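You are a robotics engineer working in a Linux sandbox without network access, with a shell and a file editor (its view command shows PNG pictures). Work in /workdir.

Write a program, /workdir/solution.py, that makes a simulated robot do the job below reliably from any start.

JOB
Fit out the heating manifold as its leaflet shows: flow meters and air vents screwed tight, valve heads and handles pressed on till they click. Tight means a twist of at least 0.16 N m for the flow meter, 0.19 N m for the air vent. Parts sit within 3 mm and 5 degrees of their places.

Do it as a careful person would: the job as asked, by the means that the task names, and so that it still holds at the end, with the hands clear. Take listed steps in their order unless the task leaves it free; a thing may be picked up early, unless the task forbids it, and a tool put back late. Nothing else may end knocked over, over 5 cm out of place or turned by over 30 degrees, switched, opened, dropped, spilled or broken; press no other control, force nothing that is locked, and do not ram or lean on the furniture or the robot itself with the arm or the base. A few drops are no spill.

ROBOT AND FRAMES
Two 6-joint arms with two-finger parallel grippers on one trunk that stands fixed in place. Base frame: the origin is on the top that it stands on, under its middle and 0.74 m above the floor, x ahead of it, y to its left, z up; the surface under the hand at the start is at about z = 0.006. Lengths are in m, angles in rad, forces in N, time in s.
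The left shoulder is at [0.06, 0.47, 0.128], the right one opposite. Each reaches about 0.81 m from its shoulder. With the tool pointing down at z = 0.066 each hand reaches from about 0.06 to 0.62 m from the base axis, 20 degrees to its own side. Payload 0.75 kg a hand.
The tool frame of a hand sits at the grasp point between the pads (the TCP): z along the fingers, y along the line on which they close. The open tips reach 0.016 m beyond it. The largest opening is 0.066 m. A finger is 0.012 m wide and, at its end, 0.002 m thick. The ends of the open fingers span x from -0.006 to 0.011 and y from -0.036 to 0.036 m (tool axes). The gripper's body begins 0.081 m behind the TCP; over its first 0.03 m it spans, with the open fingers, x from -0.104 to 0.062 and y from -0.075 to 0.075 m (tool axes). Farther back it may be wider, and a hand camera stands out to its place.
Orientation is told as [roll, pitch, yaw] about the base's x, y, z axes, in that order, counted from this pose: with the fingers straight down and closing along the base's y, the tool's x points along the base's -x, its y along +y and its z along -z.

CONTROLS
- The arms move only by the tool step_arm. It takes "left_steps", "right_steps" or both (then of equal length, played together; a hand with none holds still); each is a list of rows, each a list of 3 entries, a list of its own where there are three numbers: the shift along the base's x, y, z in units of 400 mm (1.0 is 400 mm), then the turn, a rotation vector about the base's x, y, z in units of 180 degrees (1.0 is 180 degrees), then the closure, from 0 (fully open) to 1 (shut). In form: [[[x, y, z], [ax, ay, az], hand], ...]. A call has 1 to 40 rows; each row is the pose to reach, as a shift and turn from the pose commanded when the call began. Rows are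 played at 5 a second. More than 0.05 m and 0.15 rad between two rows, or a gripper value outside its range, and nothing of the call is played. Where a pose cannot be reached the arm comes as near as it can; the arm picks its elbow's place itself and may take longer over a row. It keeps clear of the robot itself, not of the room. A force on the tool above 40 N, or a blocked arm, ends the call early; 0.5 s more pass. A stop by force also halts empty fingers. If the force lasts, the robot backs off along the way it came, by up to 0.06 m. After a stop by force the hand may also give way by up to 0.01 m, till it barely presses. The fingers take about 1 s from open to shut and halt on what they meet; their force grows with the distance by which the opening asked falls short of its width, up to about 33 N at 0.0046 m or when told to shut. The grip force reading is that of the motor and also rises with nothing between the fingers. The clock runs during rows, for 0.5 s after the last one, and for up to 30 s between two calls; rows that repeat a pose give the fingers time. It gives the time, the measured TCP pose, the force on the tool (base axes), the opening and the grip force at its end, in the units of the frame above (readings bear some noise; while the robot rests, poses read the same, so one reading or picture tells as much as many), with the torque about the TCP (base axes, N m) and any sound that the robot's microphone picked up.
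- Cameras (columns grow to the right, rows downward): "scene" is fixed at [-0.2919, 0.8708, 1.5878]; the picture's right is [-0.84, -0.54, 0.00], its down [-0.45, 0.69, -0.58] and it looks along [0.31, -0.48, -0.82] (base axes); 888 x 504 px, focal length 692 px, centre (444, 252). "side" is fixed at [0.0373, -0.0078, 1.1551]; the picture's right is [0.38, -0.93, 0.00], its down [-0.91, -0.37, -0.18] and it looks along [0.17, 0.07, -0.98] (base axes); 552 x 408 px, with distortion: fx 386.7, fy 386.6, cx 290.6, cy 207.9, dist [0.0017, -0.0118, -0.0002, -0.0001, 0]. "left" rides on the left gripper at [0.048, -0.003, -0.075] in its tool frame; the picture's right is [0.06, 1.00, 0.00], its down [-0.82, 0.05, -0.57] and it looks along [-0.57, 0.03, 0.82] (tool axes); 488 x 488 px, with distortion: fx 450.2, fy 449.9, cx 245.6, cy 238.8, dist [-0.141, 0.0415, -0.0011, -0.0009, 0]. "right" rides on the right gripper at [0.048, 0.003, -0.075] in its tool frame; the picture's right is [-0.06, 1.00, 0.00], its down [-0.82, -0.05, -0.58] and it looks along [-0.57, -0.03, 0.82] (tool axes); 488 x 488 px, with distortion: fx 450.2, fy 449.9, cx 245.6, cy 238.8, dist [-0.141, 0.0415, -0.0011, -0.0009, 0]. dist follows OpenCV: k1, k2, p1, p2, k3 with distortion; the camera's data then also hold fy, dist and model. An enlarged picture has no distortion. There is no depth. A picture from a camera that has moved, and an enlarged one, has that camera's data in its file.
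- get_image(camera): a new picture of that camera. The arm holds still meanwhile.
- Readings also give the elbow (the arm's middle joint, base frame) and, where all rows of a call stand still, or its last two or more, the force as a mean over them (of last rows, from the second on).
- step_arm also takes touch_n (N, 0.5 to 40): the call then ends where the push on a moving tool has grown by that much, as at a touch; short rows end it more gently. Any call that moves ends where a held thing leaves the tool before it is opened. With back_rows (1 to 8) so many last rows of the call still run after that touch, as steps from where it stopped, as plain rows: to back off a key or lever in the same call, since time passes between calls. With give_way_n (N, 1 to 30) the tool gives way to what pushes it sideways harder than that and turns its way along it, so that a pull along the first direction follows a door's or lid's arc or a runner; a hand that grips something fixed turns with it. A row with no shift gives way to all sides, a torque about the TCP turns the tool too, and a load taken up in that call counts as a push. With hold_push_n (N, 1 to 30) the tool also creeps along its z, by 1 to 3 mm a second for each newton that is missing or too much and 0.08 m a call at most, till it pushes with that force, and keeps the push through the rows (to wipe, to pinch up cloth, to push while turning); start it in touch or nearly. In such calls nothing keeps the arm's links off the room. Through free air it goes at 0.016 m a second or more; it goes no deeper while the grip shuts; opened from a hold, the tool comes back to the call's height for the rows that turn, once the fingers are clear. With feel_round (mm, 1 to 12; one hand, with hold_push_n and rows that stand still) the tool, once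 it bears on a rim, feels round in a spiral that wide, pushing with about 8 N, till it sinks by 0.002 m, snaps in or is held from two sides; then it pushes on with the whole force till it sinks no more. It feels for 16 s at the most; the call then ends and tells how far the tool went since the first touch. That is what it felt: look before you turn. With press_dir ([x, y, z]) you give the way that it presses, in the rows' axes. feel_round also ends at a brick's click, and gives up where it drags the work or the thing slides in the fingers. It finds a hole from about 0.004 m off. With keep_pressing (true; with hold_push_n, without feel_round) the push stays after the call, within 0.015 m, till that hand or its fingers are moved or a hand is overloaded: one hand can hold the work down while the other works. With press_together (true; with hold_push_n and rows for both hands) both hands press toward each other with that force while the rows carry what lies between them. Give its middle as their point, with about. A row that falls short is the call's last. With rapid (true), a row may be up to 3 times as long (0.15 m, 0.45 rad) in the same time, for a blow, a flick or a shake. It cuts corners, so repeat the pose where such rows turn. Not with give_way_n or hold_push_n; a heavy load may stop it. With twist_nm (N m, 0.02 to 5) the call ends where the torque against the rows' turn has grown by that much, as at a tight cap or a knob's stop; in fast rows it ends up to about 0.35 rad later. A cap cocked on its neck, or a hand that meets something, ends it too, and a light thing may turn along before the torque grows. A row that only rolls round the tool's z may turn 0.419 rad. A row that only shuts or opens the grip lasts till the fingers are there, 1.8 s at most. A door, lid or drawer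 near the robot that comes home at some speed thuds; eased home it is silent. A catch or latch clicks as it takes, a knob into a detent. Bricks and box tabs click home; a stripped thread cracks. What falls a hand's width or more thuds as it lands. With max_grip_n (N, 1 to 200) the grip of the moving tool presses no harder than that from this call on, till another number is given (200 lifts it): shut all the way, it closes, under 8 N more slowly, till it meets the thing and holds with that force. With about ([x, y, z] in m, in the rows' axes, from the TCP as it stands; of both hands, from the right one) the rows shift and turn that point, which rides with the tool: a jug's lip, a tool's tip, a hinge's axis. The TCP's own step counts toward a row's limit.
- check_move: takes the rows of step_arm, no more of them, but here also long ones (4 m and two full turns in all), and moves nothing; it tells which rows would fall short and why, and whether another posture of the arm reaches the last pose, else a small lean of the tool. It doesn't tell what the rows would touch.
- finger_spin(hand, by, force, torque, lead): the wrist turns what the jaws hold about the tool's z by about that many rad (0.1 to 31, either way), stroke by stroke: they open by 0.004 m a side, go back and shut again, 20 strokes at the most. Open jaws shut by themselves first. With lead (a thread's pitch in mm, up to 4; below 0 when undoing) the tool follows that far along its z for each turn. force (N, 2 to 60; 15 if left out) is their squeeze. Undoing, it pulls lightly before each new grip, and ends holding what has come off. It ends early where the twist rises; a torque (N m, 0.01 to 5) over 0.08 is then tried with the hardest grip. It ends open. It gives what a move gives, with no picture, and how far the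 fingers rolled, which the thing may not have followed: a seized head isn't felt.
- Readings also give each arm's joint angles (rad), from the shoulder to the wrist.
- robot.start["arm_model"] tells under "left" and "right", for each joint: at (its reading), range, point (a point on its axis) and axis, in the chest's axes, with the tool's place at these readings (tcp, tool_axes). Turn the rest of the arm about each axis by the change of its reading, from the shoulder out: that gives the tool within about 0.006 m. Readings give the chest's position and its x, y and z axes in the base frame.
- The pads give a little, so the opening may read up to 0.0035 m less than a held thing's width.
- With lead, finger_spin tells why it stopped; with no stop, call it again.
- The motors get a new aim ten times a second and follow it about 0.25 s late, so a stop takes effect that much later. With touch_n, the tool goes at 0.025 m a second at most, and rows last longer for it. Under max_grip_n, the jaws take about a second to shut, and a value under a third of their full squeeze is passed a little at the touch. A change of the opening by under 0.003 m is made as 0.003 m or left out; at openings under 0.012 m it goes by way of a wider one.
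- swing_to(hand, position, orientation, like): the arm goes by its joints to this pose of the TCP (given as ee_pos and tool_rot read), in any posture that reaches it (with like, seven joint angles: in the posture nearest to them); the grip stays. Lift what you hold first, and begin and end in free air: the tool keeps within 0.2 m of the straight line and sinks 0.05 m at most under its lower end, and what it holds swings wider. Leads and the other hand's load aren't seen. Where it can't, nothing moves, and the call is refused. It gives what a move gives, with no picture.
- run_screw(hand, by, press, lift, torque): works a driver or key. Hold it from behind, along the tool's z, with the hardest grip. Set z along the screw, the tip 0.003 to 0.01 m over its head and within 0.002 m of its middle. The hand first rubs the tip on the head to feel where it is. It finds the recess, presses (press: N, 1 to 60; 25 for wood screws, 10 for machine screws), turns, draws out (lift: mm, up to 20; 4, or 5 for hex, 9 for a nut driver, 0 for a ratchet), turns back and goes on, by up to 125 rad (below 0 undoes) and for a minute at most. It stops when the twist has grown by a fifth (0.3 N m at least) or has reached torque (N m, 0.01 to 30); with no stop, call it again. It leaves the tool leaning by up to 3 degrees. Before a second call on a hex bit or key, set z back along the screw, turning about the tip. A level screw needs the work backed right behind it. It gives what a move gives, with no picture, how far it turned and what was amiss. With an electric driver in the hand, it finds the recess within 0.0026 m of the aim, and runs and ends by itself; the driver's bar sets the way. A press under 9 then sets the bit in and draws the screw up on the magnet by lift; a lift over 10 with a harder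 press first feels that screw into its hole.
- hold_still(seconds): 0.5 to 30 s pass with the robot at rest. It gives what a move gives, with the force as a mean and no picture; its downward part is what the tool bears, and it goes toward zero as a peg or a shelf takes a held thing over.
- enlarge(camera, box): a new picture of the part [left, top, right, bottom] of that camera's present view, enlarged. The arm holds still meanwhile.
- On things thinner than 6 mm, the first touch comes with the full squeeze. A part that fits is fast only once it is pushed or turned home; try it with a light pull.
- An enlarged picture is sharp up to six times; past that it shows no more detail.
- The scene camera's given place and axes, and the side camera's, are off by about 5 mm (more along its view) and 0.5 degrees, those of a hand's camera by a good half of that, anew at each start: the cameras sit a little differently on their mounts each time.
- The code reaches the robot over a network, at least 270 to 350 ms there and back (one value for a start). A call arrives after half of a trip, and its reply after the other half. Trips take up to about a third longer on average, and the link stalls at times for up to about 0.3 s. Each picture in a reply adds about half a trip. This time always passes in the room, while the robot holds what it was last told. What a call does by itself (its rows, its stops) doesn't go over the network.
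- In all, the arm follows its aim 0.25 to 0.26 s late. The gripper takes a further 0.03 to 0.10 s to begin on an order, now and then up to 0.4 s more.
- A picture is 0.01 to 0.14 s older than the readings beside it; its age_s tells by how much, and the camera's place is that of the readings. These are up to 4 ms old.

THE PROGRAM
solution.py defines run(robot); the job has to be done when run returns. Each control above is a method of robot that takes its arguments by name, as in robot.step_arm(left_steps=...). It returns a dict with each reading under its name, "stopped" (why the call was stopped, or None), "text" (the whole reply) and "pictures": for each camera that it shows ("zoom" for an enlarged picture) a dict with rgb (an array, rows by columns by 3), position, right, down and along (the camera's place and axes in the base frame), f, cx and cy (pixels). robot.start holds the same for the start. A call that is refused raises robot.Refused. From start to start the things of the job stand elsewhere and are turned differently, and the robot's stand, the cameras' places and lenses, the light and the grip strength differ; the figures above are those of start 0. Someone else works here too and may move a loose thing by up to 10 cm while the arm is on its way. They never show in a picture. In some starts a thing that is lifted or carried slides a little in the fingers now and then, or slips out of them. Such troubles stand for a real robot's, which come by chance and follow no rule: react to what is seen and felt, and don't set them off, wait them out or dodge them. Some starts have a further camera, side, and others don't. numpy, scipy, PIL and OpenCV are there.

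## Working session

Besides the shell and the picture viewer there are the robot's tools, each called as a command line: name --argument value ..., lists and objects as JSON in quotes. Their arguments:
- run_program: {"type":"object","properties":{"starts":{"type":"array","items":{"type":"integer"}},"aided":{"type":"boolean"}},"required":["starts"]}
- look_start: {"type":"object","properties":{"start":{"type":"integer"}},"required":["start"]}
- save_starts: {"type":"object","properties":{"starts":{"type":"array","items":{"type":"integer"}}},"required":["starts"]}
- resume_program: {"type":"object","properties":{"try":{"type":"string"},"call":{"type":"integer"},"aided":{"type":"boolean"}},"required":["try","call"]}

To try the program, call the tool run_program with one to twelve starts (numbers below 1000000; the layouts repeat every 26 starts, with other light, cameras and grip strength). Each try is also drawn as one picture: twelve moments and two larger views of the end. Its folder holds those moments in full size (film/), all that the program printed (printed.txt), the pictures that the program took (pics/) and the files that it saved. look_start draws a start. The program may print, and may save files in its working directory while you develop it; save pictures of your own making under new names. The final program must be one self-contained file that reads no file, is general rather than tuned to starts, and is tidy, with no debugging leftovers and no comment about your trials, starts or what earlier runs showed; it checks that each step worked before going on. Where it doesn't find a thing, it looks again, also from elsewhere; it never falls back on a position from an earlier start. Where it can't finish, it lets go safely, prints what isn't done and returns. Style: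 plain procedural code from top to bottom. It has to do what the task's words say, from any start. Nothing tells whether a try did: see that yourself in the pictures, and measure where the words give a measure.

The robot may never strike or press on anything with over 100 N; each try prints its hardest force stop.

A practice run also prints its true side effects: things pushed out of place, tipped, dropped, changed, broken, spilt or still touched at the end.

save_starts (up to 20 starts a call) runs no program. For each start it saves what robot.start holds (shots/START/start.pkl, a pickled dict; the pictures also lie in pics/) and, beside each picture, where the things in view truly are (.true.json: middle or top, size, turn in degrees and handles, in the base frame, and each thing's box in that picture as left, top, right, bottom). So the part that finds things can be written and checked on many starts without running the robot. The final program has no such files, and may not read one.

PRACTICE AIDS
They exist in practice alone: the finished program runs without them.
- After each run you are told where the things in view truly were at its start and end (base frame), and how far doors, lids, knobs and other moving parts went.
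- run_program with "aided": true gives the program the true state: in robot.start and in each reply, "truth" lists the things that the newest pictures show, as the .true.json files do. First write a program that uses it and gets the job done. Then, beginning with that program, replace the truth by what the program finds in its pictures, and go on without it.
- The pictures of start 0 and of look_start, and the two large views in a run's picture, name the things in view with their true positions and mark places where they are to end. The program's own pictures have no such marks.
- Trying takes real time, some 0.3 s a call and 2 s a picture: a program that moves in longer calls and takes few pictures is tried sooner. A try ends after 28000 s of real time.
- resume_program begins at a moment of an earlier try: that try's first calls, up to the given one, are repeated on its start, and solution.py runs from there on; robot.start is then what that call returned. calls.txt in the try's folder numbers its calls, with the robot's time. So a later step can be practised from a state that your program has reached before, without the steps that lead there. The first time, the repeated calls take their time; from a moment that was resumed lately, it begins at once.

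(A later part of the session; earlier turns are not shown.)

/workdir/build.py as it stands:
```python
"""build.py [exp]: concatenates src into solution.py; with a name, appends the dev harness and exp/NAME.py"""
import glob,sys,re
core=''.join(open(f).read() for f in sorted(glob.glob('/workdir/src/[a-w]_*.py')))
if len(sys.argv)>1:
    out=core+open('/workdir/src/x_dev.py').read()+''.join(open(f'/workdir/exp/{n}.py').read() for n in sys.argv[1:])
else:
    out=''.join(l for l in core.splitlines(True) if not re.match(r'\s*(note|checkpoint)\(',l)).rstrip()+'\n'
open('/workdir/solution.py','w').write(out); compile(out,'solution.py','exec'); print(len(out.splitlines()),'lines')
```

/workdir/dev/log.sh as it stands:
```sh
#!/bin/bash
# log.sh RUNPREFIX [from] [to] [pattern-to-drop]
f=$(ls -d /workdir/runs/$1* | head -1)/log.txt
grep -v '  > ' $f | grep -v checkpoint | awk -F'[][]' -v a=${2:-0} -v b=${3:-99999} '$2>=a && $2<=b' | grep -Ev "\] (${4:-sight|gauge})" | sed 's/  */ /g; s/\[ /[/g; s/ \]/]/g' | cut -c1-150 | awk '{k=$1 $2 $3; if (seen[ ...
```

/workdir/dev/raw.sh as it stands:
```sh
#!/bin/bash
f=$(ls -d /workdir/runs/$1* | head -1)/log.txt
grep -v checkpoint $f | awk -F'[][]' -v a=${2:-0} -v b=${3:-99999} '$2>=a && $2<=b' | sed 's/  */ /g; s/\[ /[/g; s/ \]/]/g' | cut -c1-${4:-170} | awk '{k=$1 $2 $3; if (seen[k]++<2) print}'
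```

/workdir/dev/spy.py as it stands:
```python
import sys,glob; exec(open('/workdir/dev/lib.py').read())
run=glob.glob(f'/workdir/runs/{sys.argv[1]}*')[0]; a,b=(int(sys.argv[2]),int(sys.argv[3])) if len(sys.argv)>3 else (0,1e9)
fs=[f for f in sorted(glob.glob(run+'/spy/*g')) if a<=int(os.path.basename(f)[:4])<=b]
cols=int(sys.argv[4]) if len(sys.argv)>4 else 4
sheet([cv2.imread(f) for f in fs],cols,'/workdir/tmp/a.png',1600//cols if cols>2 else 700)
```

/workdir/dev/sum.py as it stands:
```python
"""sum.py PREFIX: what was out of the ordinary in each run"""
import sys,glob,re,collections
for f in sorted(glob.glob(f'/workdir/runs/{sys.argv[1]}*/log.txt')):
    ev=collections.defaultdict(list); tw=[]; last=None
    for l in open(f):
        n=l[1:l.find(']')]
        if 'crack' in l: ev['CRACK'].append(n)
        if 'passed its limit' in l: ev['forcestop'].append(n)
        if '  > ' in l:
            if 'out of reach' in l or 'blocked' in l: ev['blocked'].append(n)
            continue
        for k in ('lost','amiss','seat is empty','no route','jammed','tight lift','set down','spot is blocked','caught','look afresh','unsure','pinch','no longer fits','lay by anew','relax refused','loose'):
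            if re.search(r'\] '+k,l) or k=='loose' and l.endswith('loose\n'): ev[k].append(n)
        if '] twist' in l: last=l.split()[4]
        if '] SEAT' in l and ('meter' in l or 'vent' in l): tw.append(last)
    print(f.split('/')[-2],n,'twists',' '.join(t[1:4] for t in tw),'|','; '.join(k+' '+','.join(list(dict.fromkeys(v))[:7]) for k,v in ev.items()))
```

```bash
cd /workdir && python3 dev/sum.py 042; dev/log.sh 042_start73 591 680 | head -50; dev/raw.sh 040_start74 895 908 220
```

```text
042_start73 1403 twists .33 | pinch 626,713; unsure 630,669,707,710; look afresh 633,672; tight lift 723; set down 731; no longer fits 941
[594] found air vent [-327. -124. 16.] [0.21 0.98 0.02] 1.86 0.61 13
[594] found valve head [-165. 146. 20.] [0.49 -0.87 0.02] 2.44 0.86 11
[603] found blue handle [-141. 51. 7.] [0.32 0.95 -0.02] 2.29 0.76 10
[623] found valve head [-94. 275. 20.] [-0.69 0.72 0.01] 2.54 0.81 27
[623] found valve head [-109. 366. 20.] [0.57 0.82 0.01] 2.51 0.75 24
[623] found red handle [73. 369. 7.] [-0.57 -0.82 0.01] 2.53 0.75 10
[626] found valve head [33. 254. 21.] [-0.99 -0.15 0.] 2.27 0.88 22
[626] pinch air vent [-327. -124. 16.] right 1.59 [-309. -133. 24.] [-0.34 -0.94 0. -0.67 0.25 -0.7] 0.059 0.066
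[630] close 0.54 300 2.24 13.4 [-6.2 -0.6 0.1] [-0.1 0. 10.2]
[630] unsure air vent [-333. -124. 16.]
[633] found air vent [-333. -123. 16.] [0.07 1. 0.06] 2.14 0.66 13
[633] look afresh
[636] found air vent [-333. -123. 16.] [0.05 1. 0.03] 2.1 0.62 13
[659] found valve head [-165. 149. 20.] [0.47 -0.88 0.04] 2.18 0.84 21
[659] found valve head [-102. 279. 25.] [-0.03 0.9 -0.43] 2.23 0.7 14
[659] found blue handle [-140. 51. 8.] [0.28 0.96 -0.] 2.43 0.87 10
[659] found valve head [-98. 333. 28.] [0.03 -0.01 -1.] 1.69 0.51 22
[662] found valve head [32. 256. 20.] [-1. 0.01 -0.01] 1.56 0.82 9
[669] found valve head [-109. 366. 21.] [0.57 0.82 0.01] 1.57 0.58 69
[669] found red handle [73. 369. 8.] [-0.56 -0.83 0.] 2.55 0.76 10
[669] unsure valve head [-102. 279. 25.]
[672] found valve head [-94. 276. 21.] [-0.7 0.72 0.01] 2.52 0.86 22
[672] look afresh
[676] found air vent [-332. -124. 17.] [0.04 1. 0.] 1.94 0.64 12
[895] > step_arm {'right_steps': 2} p=[-44.8 -25.4 154.3] F=[1.7, 4.7, 12.6] T=[-0.07, 0.13, -0.03] w=0.007 ff=0.0 
[895] pressed 11 [-1.1 0.2 -0.2] [0.7 -0.1] [1.7, 4.7, 12.6] []
[896] > step_arm {'right_steps': 2} p=[-44.8 -25.5 154.3] F=[-0.5, 0.5, 9.7] T=[-0.02, 0.06, -0.04] w=0.007 ff=0.1 
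[896] pressed 11 [-1.1 0.1 -0.2] [1.5 -0.2] [-0.5, 0.5, 9.7] []
[897] > step_arm {'right_steps': 2} p=[-44.8 -25.5 154.3] F=[-0.9, 0.2, 10.0] T=[0.02, 0.01, -0.06] w=0.007 ff=0.0 
[897] pressed 11 [-1.1 0.1 -0.2] [2.2 -0.3] [-0.9, 0.2, 10.0] []
[898] > step_arm {'right_steps': 2} p=[-44.8 -25.5 154.3] F=[-2.3, -3.5, 10.1] T=[0.01, 0.04, -0.1] w=0.007 ff=0.1 
[898] pressed 11 [-1.1 0.1 -0.2] [3. -0.3] [-2.3, -3.5, 10.1] []
[899] > step_arm {'right_steps': 2} p=[-44.8 -25.4 154.2] F=[-2.6, -1.4, 13.8] T=[-0.08, 0.14, -0.11] w=0.007 ff=0.1 
[899] pressed 14 [-1.1 0.2 -0.3] [3.7 -0.3] [-2.6, -1.4, 13.8] []
[900] > step_arm {'right_steps': 2} p=[-44.7 -25.4 154.2] F=[-2.9, -1.8, 11.8] T=[0.09, 0.04, -0.08] w=0.007 ff=0.1 
[900] pressed 14 [-1. 0.2 -0.3] [4.5 -0.4] [-2.9, -1.8, 11.8] []
[901] > step_arm {'right_steps': 2} p=[-44.2 -24.7 154.1] F=[-3.1, -4.0, 17.4] T=[-0.11, 0.12, -0.08] w=0.0074 ff=0.1 
[901] pressed 17 [-0.5 0.8 -0.5] [5.2 -0.6] [-3.1, -4.0, 17.4] []
[902] > step_arm {'right_steps': 2} p=[-44.2 -24.8 153.8] F=[-2.6, -2.2, 19.5] T=[-0.1, 0.21, 0.03] w=0.0074 ff=0.2 
[902] pressed 20 [-0.5 0.7 -0.8] [5.5 -1.1] [-2.6, -2.2, 19.5] []
[903] > step_arm {'right_steps': 2} p=[-44.2 -25.1 150.2] F=[0.1, -1.9, 1.4] T=[0.1, 0.03, -0.06] w=0.0074 ff=0.0 STOPPED stopped in row 2 (right hand): the force on the tool passed its limit at 40 N (the reading {'heard
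[904] > swing_to {'hand': 'right'} p=[-44.1 -25.1 150.2] F=[1.8, 3.6, 1.3] T=[-0.05, 0.06, -0.07] w=0.0074 ff=0.1 
[904] pressed 23 [-0.6 0.2 -4.3] [5.9 -1.6] [1.8, 3.6, 1.3] ['snap']
[905] > step_arm {'right_steps': 1} p=[-43.3 -25.2 150.3] F=[2.7, 7.7, 1.5] T=[-0.04, 0.04, 0.03] w=0.0074 ff=0.0 
[906] > step_arm {'right_steps': 8} p=[-43.7 -26.2 190.4] F=[-1.5, -1.4, -3.1] T=[0.0, -0.1, -0.03] w=0.0074 ff=0.0 
[907] > step_arm {'right_steps': 1} p=[-43.5 -25.8 190.7] F=[1.1, 3.2, -0.5] T=[-0.07, 0.02, -0.02] w=0.0304 ff=0.0 
[908] > hold_still {'seconds': 0.5} p=[-43.3 -26.2 191.1] F=[1.5, 2.3, -0.3] T=[-0.08, 0.0, -0.09] w=0.0304 ff=0.0 
```

```bash
cd /workdir && cat src/l_fasten.py
```

```text
# ---------------------------------------------------------------- fitting parts

# How far above its perch a part is clear of its seat, and how far above it when it stands on the seat's rim.
CLEAR = {"flow meter": 0.018, "air vent": 0.003, "valve head": 0.0105, "red handle": 0.009, "blue handle": 0.009}
RIM = {"flow meter": 0.0025, "air vent": 0.003, "valve head": 0.006, "red handle": 0.008, "blue handle": 0.008}
# For screwed parts: the twist to reach (N m), the height of the fingertips above the part's middle, the width there.
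THREADS = {"flow meter": (0.16, -0.003, 0.0266), "air vent": (0.19, 0.008, 0.034)}
TOP = {"valve head": 0.0275, "red handle": 0.005, "blue handle": 0.005}


def perch_of(seat):
    return shift(PERCH[seat.kind] * Z) @ seat.pose


def upright_tool(hand, seat):
    """The tool pose, turned as little as may be, that puts the held part on the seat's perch."""
    part = S.arms[hand].held
    pose = tool_now(hand) @ part.grip
    if is_handle(part.kind):
        rot = max(turned_about_axis(part.kind, seat.pose)[:, :3, :3], key=lambda rot: rot[:, 0] @ pose[:3, 0])
    else:
        rot = turn(unit(np.cross(pose[:3, 2], Z)) * angle_between(pose[:3, 2], Z)) @ pose[:3, :3]
    return frame(rot, perch_of(seat)[:3, 3]) @ invert(part.grip)


def rests_on(seat, pose, leeway=0.002):
    """Whether a part in this pose has gone onto or into the seat."""
    off = carry(pose, -0.015 * Z) - carry(perch_of(seat), -0.015 * Z)
    return length(off[:2]) < 0.01 and -0.005 - PERCH[seat.kind] < off[2] < leeway and pose[2, 2] > 0.98


def feel_in(hand):
    """Feel round under a light push till the held part sinks in."""
    play(hand, [S.arms[hand].aim] * 3, hold_push_n=5, feel_round=4, press_dir=(S.manifold[:3, :3] @ -Z).tolist())


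def lower_onto(hand, seat):
    """From above the seat, lower the held part till it touches; gives whether the arm can."""
    part, clear, rim = S.arms[hand].held, CLEAR[seat.kind], RIM[seat.kind]
    for height in (clear + 0.012, clear + 0.006):
        goal, foot = upright_tool(hand, seat), carry(part.grip, -0.02 * Z)
        if rate_puts(hand, part.width, goal[None])[0][0] < 0:
            note('no longer fits')
            return False
        feel_to(hand, shift(height * Z) @ goal, 0.008, 10, 0.005)
        if height > clear + 0.01 and not look_in_hand(hand):
            return False
    settle(hand, shift(height * Z) @ goal, 0.001, 5, foot)
    if clear > rim + 0.005 and feel_to(hand, shift((rim + 0.005) * Z) @ goal, 0.004, 4, 0.005) < 0.006:
        settle(hand, shift((rim + 0.005) * Z) @ goal, 0.001, 5, foot)
    note('above', np.round(off_perch(hand, seat) * 1000, 1))
    checkpoint('above seat')
    feel_to(hand, shift(-0.005 * Z) @ goal, 0.002, 4, rim + 0.009)
    note('touch', np.round(off_perch(hand, seat) * 1000, 1))
    return True


def draw_off(hand, seat):
    """Lift the held part off the seat with a light pull; gives whether it came, else the hand goes back."""
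    start = tool_now(hand)
    if feel_to(hand, shift((CLEAR[seat.kind] + 0.02) * Z) @ start, 0.005, 10, 0.008) < CLEAR[seat.kind] + 0.012:
        return True
    note('caught')
    glide(hand, start, 0.005)
    return False


def set_on_seat(hand):
    """Set the held part on a seat and let go of it; gives whether that worked."""
    part, sounds = S.arms[hand].held, len(S.heard)
    for _ in range(4):
        way = way_to_seat(hand, part.kind, part.grip)
        if not (way and way.merit > 0.6 and travel(hand, way.joints[0]) and look_in_hand(hand)):
            return False
        note('to seat', np.round(way.seat.pose[:2, 3], 3), round(way.merit, 2), np.round(way.joints[2], 2))
        if lower_onto(hand, way.seat):
            if look_in_hand(hand) and not rests_on(way.seat, tool_now(hand) @ part.grip):
                feel_in(hand)
                note('felt', np.round(off_perch(hand, way.seat) * 1000, 1))
                look_in_hand(hand)
            pose, clicked = tool_now(hand) @ part.grip, part.kind in TOP and "snap" in S.heard[sounds:]
            if still_held(hand) and (clicked or rests_on(way.seat, pose) or not draw_off(hand, way.seat)):
                note('rests', np.round(off_perch(hand, way.seat) * 1000, 1), np.round(np.degrees(pose[:2, 2]), 1))
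                if pose[2, 2] < 0.997 and not clicked:
                    settle(hand, shift(pose[:3, 2] * [-0.025, -0.025, 0]) @ tool_now(hand), 0.001, 3)
                way.seat.state = "fast" if clicked else "loose"
                let_go(hand)
                return True
        if not still_held(hand):
            break
    return False


def way_from_above(seat, tips, opening, headings):
    """The hand, tool pose and postures for working on a seat from straight above, leaning only for want of reach."""
    ways = []
    for hand, lean in product(HANDS, (0, 0.04, 0.08, 0.13)):
        side = np.cross(Z, unit((carry(S.arms[hand].base, shoulder(hand)) - tips) * [1, 1, 0]))
        tools = np.array([spin(lean * side, tips) @ pointing(tips + FINGER[0, 0] * Z, heading) for heading in headings])
        hovers = shift(0.04 * Z) @ spin(0.15 * (lean > 0) * side, tips) @ tools
        merits, postures = rate_paths(hand, np.stack([hovers, tools], 1), opening, obstacles(seat), 0.0005)
        ways += [Record(merit=merit - 5 * lean, hand=hand, tool=tool, joints=joints)
                 for merit, tool, joints in zip(merits, tools, postures) if merit > 0]
    return ways


def seen_on_seat(view, seat):
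    """The pose in which the view clearly shows the seat's part on or near it, or None."""
    solids, blockers = SHAPES[seat.kind], fixtures(seat)
    shifts = np.array(list(product(STEPS[9:-9], STEPS[9:-9], STEPS[::3] + 0.009)))
    leaning = np.array([perch_of(seat) @ spin(np.array([x, y, 0]), -0.015 * Z) for x, y in product((0, -0.12, 0.12), repeat=2)])
    fits = [fit_outline([view], solids, start, [0.003] * 3 + [0.06] * 3, CLOSE_REACHES, 0.0015, blockers)
            for start in [perch_of(seat), seat.pose] + likely_poses(view, solids, leaning, shifts, blockers, 7)]
    fit = max(fits, key=lambda fit: fit.share * fit.count ** 0.3)
    note('on seat', round(fit.share, 2), fit.count, np.round((fit.pose - seat.pose)[:3, 3] * 1000, 1), np.round(np.degrees(turn_of(fit.pose @ invert(seat.pose))), 1))
    note(*keep(view, placed(SHAPES[seat.kind], fit.pose), 'seat'))
    return fit.pose if fit.share > 0.5 and fit.count > 80 else None


def come_from_above(seat, way, opening):
    """Bring the hand over the seat; gives the part's pose, or None if the hand is not there or the part stands amiss."""
    if not arrive(way.hand, way.joints[0], opening):
        return None
    pose = seen_on_seat(look(way.hand), seat)
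    if pose is None or rests_on(seat, pose, 0.008):
        return perch_of(seat) if pose is None else pose
    note('amiss')
    S.parts.append(Record(kind=seat.kind, pose=pose, sure=True, failures=0))
    seat.state = "empty"
    return None


def find_seat_empty(seat):
    note('seat is empty')
    seat.state, S.last_seen = "empty", seat.pose[:3, 3]


def go_back_up(way):
    now = joints_now(way.hand)
    follow(way.hand, between(now, np.append(way.joints[0, :5], now[5])), 0.01)


def roll(hand, by):
    """Turn the tool about its own z, clockwise as seen from behind; gives the twist against that."""
    aim, count = S.arms[hand].aim, int(abs(by) / 0.4) + 1
    reply = play(hand, [aim @ spin(angle * Z) for angle in np.linspace(0, by, count + 1)[1:]])
    return -read_pose(hand, reply)[:3, 2] @ reply[hand + "_ft_torque"]


def room_to_roll(hand):
    return 2.6 - SIDE[hand] * joints_now(hand)[5]


def screw_tight(seat):
    """Run the part down its thread with a light grip, then tighten it with a firm one."""
    needed, height, width = THREADS[seat.kind]
    opening, tips = width + 0.007, seat.pose[:3, 3] + (height + 0.001) * Z
    ways = way_from_above(seat, tips, opening, CIRCLE)
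    way = max(ways, key=lambda way: way.merit - 0.03 * SIDE[way.hand] * way.joints[1, 5], default=None)
    if not way or come_from_above(seat, way, opening + 0.008) is None:
        return
    hand = way.hand
    note('screw', hand, round(way.merit, 2), np.round(way.joints[1], 2))
    glide(hand, shift(0.012 * Z) @ way.tool, 0.008)
    settle(hand, shift(0.012 * Z) @ way.tool, 0.0015, 3)
    glide(hand, way.tool, 0.004)
    checkpoint('to screw')
    turned, twist, free, firm = 0.0, 0.0, None, False
    while turned < 32 and seat.state != "fast":
        set_opening(hand, opening)
        roll(hand, room_to_roll(hand) - 5.2)
        settle(hand, way.tool @ spin(turn_of(invert(way.tool) @ tool_now(hand))[2] * Z), 0.0012, 4)
        set_opening(hand, 0, max_grip_n=200 if firm else 14)
        if grip_width(hand) < 0.005:
            find_seat_empty(seat)
        if abs(grip_width(hand) - width) > 0.006:
            break
        while room_to_roll(hand) > 0.3 and seat.state != "fast":
            step = min(np.clip((1.8 * needed - twist) / 0.7, 0.1, 0.4) if firm else 2.6 if turned else 0.8, room_to_roll(hand))
            reading = roll(hand, step)
            free = min(reading, 0.1) if free is None else free
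            turned, twist = turned + step, reading - free
            note('twist', round(turned, 1), round(reading, 3), round(twist, 3), firm, np.round(tool_now(hand)[:3, 3] * 1000, 1), grip_width(hand))
            if twist > 1.6 * needed:
                seat.state = "fast"
            elif not firm and (twist > 0.07 or turned > 15):
                firm = True
                set_opening(hand, 0, max_grip_n=200)
    checkpoint('screwed')
    set_opening(hand, opening + 0.004, max_grip_n=200)
    go_back_up(way)


def bear_down(hand, seat, lean):
    """Press with the touching fingertips, harder and harder, till it clicks; meanwhile undo the lean of the part's top."""
    def tips_at(joints):
        return (tool_at(hand, joints) @ shift(FINGER[0, 0] * Z))[..., :3, 3]

    # Each joint is aimed past its place by as much as it will yield, so that the tips do not stray sideways.
    joints, touching = joints_now(hand), solve_linkage(hand, S.arms[hand].aim, bend_now(hand))
    yielding = (tips_at(joints) - tips_at(joints + 1e-5 * np.eye(6)))[:, 2] / 1e-5 / STIFFNESS
    wanted, aside, sounds = tips_at(joints) - lean, np.zeros(3), len(S.heard)
    for force in (7, 11, 14, 17, 20, 23, 26, 29, 32, 35):
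        for _ in range(4):
            aim = shift(S.manifold[:3, :3] @ aside) @ linkage(hand, touching + force * yielding)[0]
            stopped = play(hand, [aim] * 2)["stopped"]
            tips = tips_at(joints_now(hand))
            note('pressed', force, np.round((tips - wanted) * 1000, 1), np.round(aside[:2] * 1000, 1), S.last[hand + "_wrist_force"], S.heard[sounds:])
            if "snap" in S.heard[sounds:]:
                seat.state = "fast"
            elif tips[2] < seat.pose[2, 3] + TOP[seat.kind] - 0.007:
                find_seat_empty(seat)
            if stopped or seat.state != "loose":
                return
            miss = (wanted - tips) * [1, 1, 0]
            aside = np.clip(aside + np.clip(0.7 * miss, -0.002, 0.002), -0.016, 0.016)
            if length(miss) < 0.001 or force < 10:
                break


def press_home(seat):
    """Set the fingertips on the top of the part and press it straight down."""
    top = TOP[seat.kind] * Z
    ways = way_from_above(seat, carry(seat.pose, top), 0.01, CIRCLE[::18] if is_handle(seat.kind) else CIRCLE)
    way = max(ways, key=lambda way: way.merit, default=None)
    pose = way and come_from_above(seat, way, 0.03)
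    if pose is None:
        return
    lean = (carry(pose, top) - carry(seat.pose, top)) * [1, 1, 0]
    hand, goal = way.hand, shift(lean) @ way.tool @ shift(-PAD_X * X)
    set_opening(hand, 0.008)
    glide(hand, shift(0.016 * Z) @ goal, 0.008)
    settle(hand, shift(0.016 * Z) @ goal, 0.001, 4, FINGER[0, 0] * Z)
    feel_to(hand, shift(-0.003 * Z) @ goal, 0.003, 3, 0.009)
    note('top', np.round((tool_now(hand) - goal)[:3, 3] * 1000, 1))
    touching = S.arms[hand].aim
    bear_down(hand, seat, lean * (not is_handle(seat.kind)))
    play(hand, list(straight(S.arms[hand].aim, touching, 0.02)[1:]))
    go_back_up(way)
    note('after press', set_opening(hand, 0.03) and seen_on_seat(look(hand), seat) is None)
```

```bash
cd /workdir && dev/log.sh 042_start73 700 790 | grep -v found | head -40; dev/raw.sh 042_start73 716 742 190; python3 dev/spy.py 042_start73 713 790 5
```

```text
[707] unsure valve head [-96. 307. 19.]
[710] unsure valve head [30. 252. 24.]
[713] pinch air vent [-332. -124. 17.] right 1.13 [-324. -131. 21.] [-0.64 -0.77 0. -0.64 0.54 -0.54] 0.06 0.066
[717] close 0.61 295 1.93 10.0 [1. -1.1 -0.4] [0.3 0. 5.3]
[722] at grasp [2.1 0.2 -0.8]
[723] tight lift 8.0 [5. -18. 5. 5. -18. 95.] 0.0
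[731] in hand 0.28 281 d [-5.9 0. 16.4] [6.2 -7. -6.7] at [-337.8 -134.8 109.4] [-1.2 56.1]
[731] set down [-209. -216. 24.]
[744] choose air vent [-212. -217. 16.] [-0.96 -0.29 0.01] right 0.032 [1.571 0. 0.002 0.006] pick 1.51 seat 1.59 total 3.1 20
[748] close 0.59 288 2.47 17.5 [-0.2 -0.3 -1.] [-0.2 0.7 -0.5]
[753] at grasp [0.4 -1.6 -0.4]
[758] in hand 0.66 421 d [0. 0.3 -0.2] [-0. 0.1 0.1] at [-213.8 -217.7 73.5] [-55. -16.]
[761] in hand 0.66 423 d [-0.2 0.1 0.3] [0. -0.6 -0.4] at [-47.2 -133.9 148.2] [-0.6 -0.1]
[761] to seat [-0.045 -0.135] 1.59 [0.6 0.45 2.18 -1.28 -1.37 0.45]
[765] in hand 0.64 422 d [-0. 0.1 0.1] [0. -0. -0.2] at [-47.9 -133.5 115.9] [-0.3 0.6]
[768] above [0.1 -0.2 8.]
[771] touch [-0.7 -0.3 1.6]
[773] in hand 0.63 424 d [-1. -0.1 1.1] [-0. -1.6 0.1] at [-45.8 -134.2 106.7] [0.5 -1.9]
[775] felt [-1. 1.3 -0.5]
[777] in hand 0.69 407 d [1.2 -0.1 -1.8] [0. 4.2 0.2] at [-45.5 -135.3 102.3] [-0. 0.5]
[777] rests [-0.5 -0.3 -1.7] [-0. 0.5]
[783] on seat 0.59 474 [-0.1 -0.3 3.] [0.2 0.2 0.]
[783] screw right 2.0 [1.03 0.36 1.43 -0.07 1.36 -2.68]
[716] > hold_still {'seconds': 0.5} p=[-282.3 -157.7 51.9] F=[0.3, 0.7, 0.8] T=[-0.05, 0.0, 0.03] w=0.066 ff=0.0 
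[717] > get_image {'camera': 'right'} pic 39
[717] close 0.61 295 1.93 10.0 [1. -1.1 -0.4] [0.3 0. 5.3]
[718] > step_arm {'right_steps': 1} p=[-281.8 -155.7 49.8] F=[-1.1, -3.0, 1.3] T=[-0.02, 0.09, 0.02] w=0.066 ff=0.1 
[719] > step_arm {'right_steps': 8, 'touch_n': 10} p=[-313. -136.4 29.7] F=[-2.1, -3.9, 1.6] T=[0.02, 0.06, 0.01] w=0.066 ff=0.0 
[720] > step_arm {'right_steps': 1} p=[-314.2 -136.9 26.3] F=[-0.4, -2.7, 1.9] T=[-0.04, -0.03, -0.06] w=0.066 ff=0.0 
[721] > step_arm {'right_steps': 1} p=[-315. -136.2 24.6] F=[-1.2, -3.5, 2.0] T=[-0.02, 0.1, 0.01] w=0.066 ff=0.1 
[722] > step_arm {'right_steps': 5, 'touch_n': 8} p=[-321.2 -132.4 19.5] F=[-0.4, -3.3, 1.8] T=[-0.03, 0.07, 0.01] w=0.066 ff=0.1 
[722] at grasp [2.1 0.2 -0.8]
[723] > step_arm {'right_steps': 1, 'max_grip_n': 200} p=[-320.7 -131.5 18.5] F=[0.3, -1.9, 1.3] T=[-0.03, 0.06, 0.06] w=0.0312 ff=32.9 
[723] tight lift 8.0 [5. -18. 5. 5. -18. 95.] 0.0
[724] > step_arm {'right_steps': 1} p=[-320.5 -132.2 18.3] F=[-0.1, 4.9, -0.8] T=[-0.03, -0.02, -0.07] w=0.0312 ff=32.8 
[725] > step_arm {'right_steps': 7, 'touch_n': 12} p=[-316.1 -149. 18.6] F=[0.0, 3.7, -4.9] T=[0.0, -0.06, -0.08] w=0.0311 ff=32.9 
[726] > step_arm {'right_steps': 1} p=[-315.5 -150.3 22.] F=[1.2, 4.0, -4.6] T=[0.0, -0.1, -0.05] w=0.0311 ff=32.4 
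[727] > step_arm {'right_steps': 1} p=[-315.5 -150. 23.3] F=[-1.0, -0.7, -3.8] T=[-0.09, -0.08, -0.03] w=0.0311 ff=32.8 
[728] > step_arm {'right_steps': 1} p=[-314.8 -150.2 26.6] F=[-1.2, -1.1, -5.5] T=[-0.01, -0.16, -0.07] w=0.0311 ff=33.8 
[729] > step_arm {'right_steps': 14, 'touch_n': 22} p=[-314.4 -152. 114.7] F=[0.3, -0.1, -5.1] T=[0.09, -0.07, -0.06] w=0.031 ff=32.7 
[730] > hold_still {'seconds': 0.5} p=[-314.3 -151.7 115.1] F=[-0.3, 0.0, -5.0] T=[0.08, -0.07, -0.09] w=0.031 ff=33.3 
[731] > get_image {'camera': 'right'} pic 40
[731] in hand 0.28 281 d [-5.9 0. 16.4] [6.2 -7. -6.7] at [-337.8 -134.8 109.4] [-1.2 56.1]
[731] set down [-209. -216. 24.]
[732] > step_arm {'right_steps': 11} p=[-207.8 -214.5 71.4] F=[-2.4, -4.1, -1.2] T=[0.07, -0.08, -0.08] w=0.031 ff=33.4 
[733] > step_arm {'right_steps': 1} p=[-206.7 -214.6 68.2] F=[-0.6, -0.2, 0.8] T=[-0.05, 0.02, -0.04] w=0.031 ff=33.2 
[734] > step_arm {'right_steps': 8, 'touch_n': 5} p=[-207.1 -215.1 34.] F=[-0.5, -0.1, 0.8] T=[0.02, -0.1, -0.01] w=0.031 ff=32.6 
[735] > step_arm {'right_steps': 1} p=[-208.6 -215.5 30.1] F=[0.0, 2.0, -0.3] T=[-0.12, -0.02, 0.03] w=0.031 ff=32.4 
[736] > step_arm {'right_steps': 1} p=[-208.4 -215.9 25.7] F=[-0.6, -1.1, 0.7] T=[-0.08, 0.02, 0.02] w=0.031 ff=33.4 
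[737] > step_arm {'right_steps': 5, 'touch_n': 3} p=[-207.9 -215.7 23.5] F=[-0.3, -1.2, -0.4] T=[0.07, -0.09, -0.02] w=0.0309 ff=33.0 STOPPED stopped in row 3 (right hand): the force on the 
[738] > swing_to {'hand': 'right'} p=[-207.7 -215.3 23.2] F=[-0.1, -0.2, 1.6] T=[-0.12, 0.04, -0.01] w=0.0309 ff=33.4 
[739] > step_arm {'right_steps': 1} p=[-207.6 -215.2 22.9] F=[1.0, 0.3, 0.3] T=[-0.09, 0.05, 0.02] w=0.0429 ff=0.0 
[740] > step_arm {'right_steps': 8} p=[-182.5 -204.6 47.5] F=[-3.0, -3.9, 0.7] T=[0.12, -0.03, 0.01] w=0.0429 ff=0.0 
[741] > step_arm {'right_steps': 11} p=[-170.3 -151.4 168.7] F=[0.6, 1.5, -2.3] T=[-0.02, 0.04, 0.0] w=0.0429 ff=0.0 
[742] > step_arm {'right_steps': 1} p=[-170.7 -151.2 169.5] F=[1.1, 0.9, -0.9] T=[-0.08, -0.04, -0.07] w=0.0659 ff=0.0 
```

View /workdir/tmp/a.png

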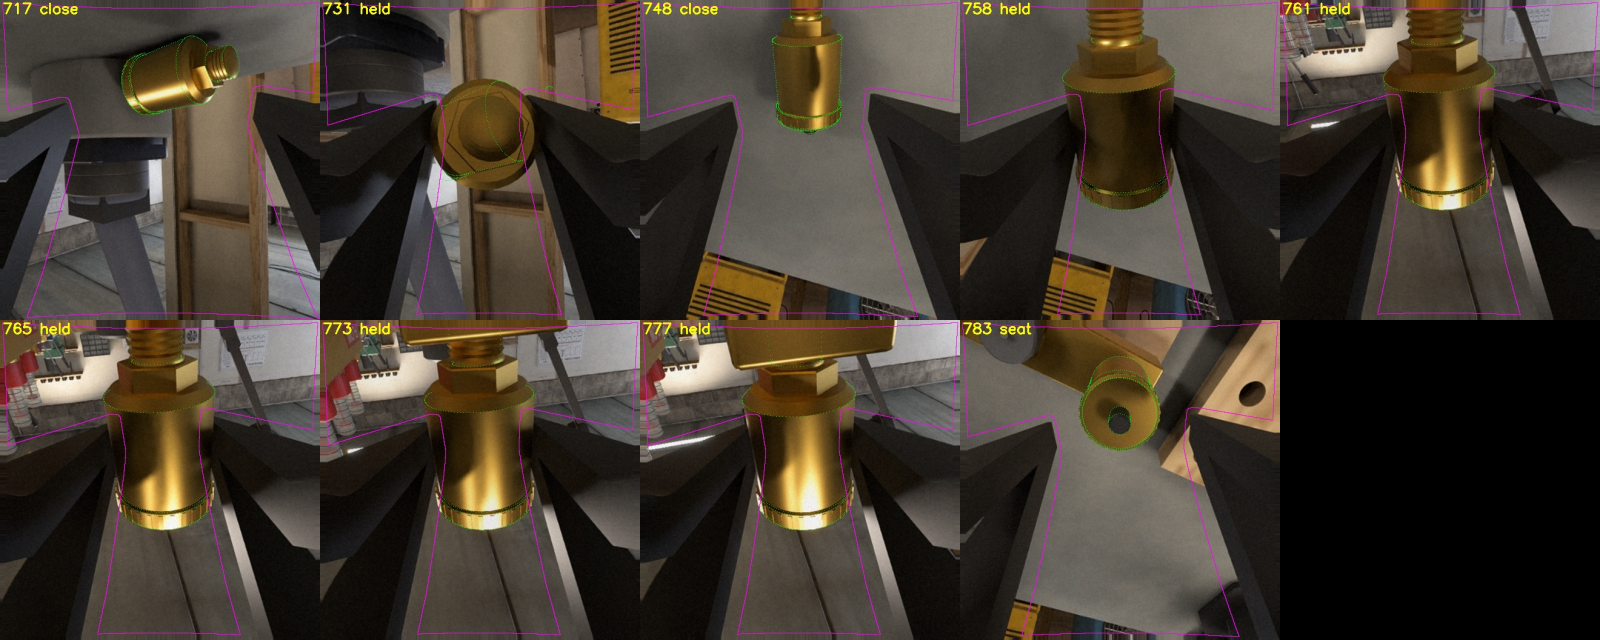

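```bash
cd /workdir && python3 build.py full
```

```text
2046 lines
```

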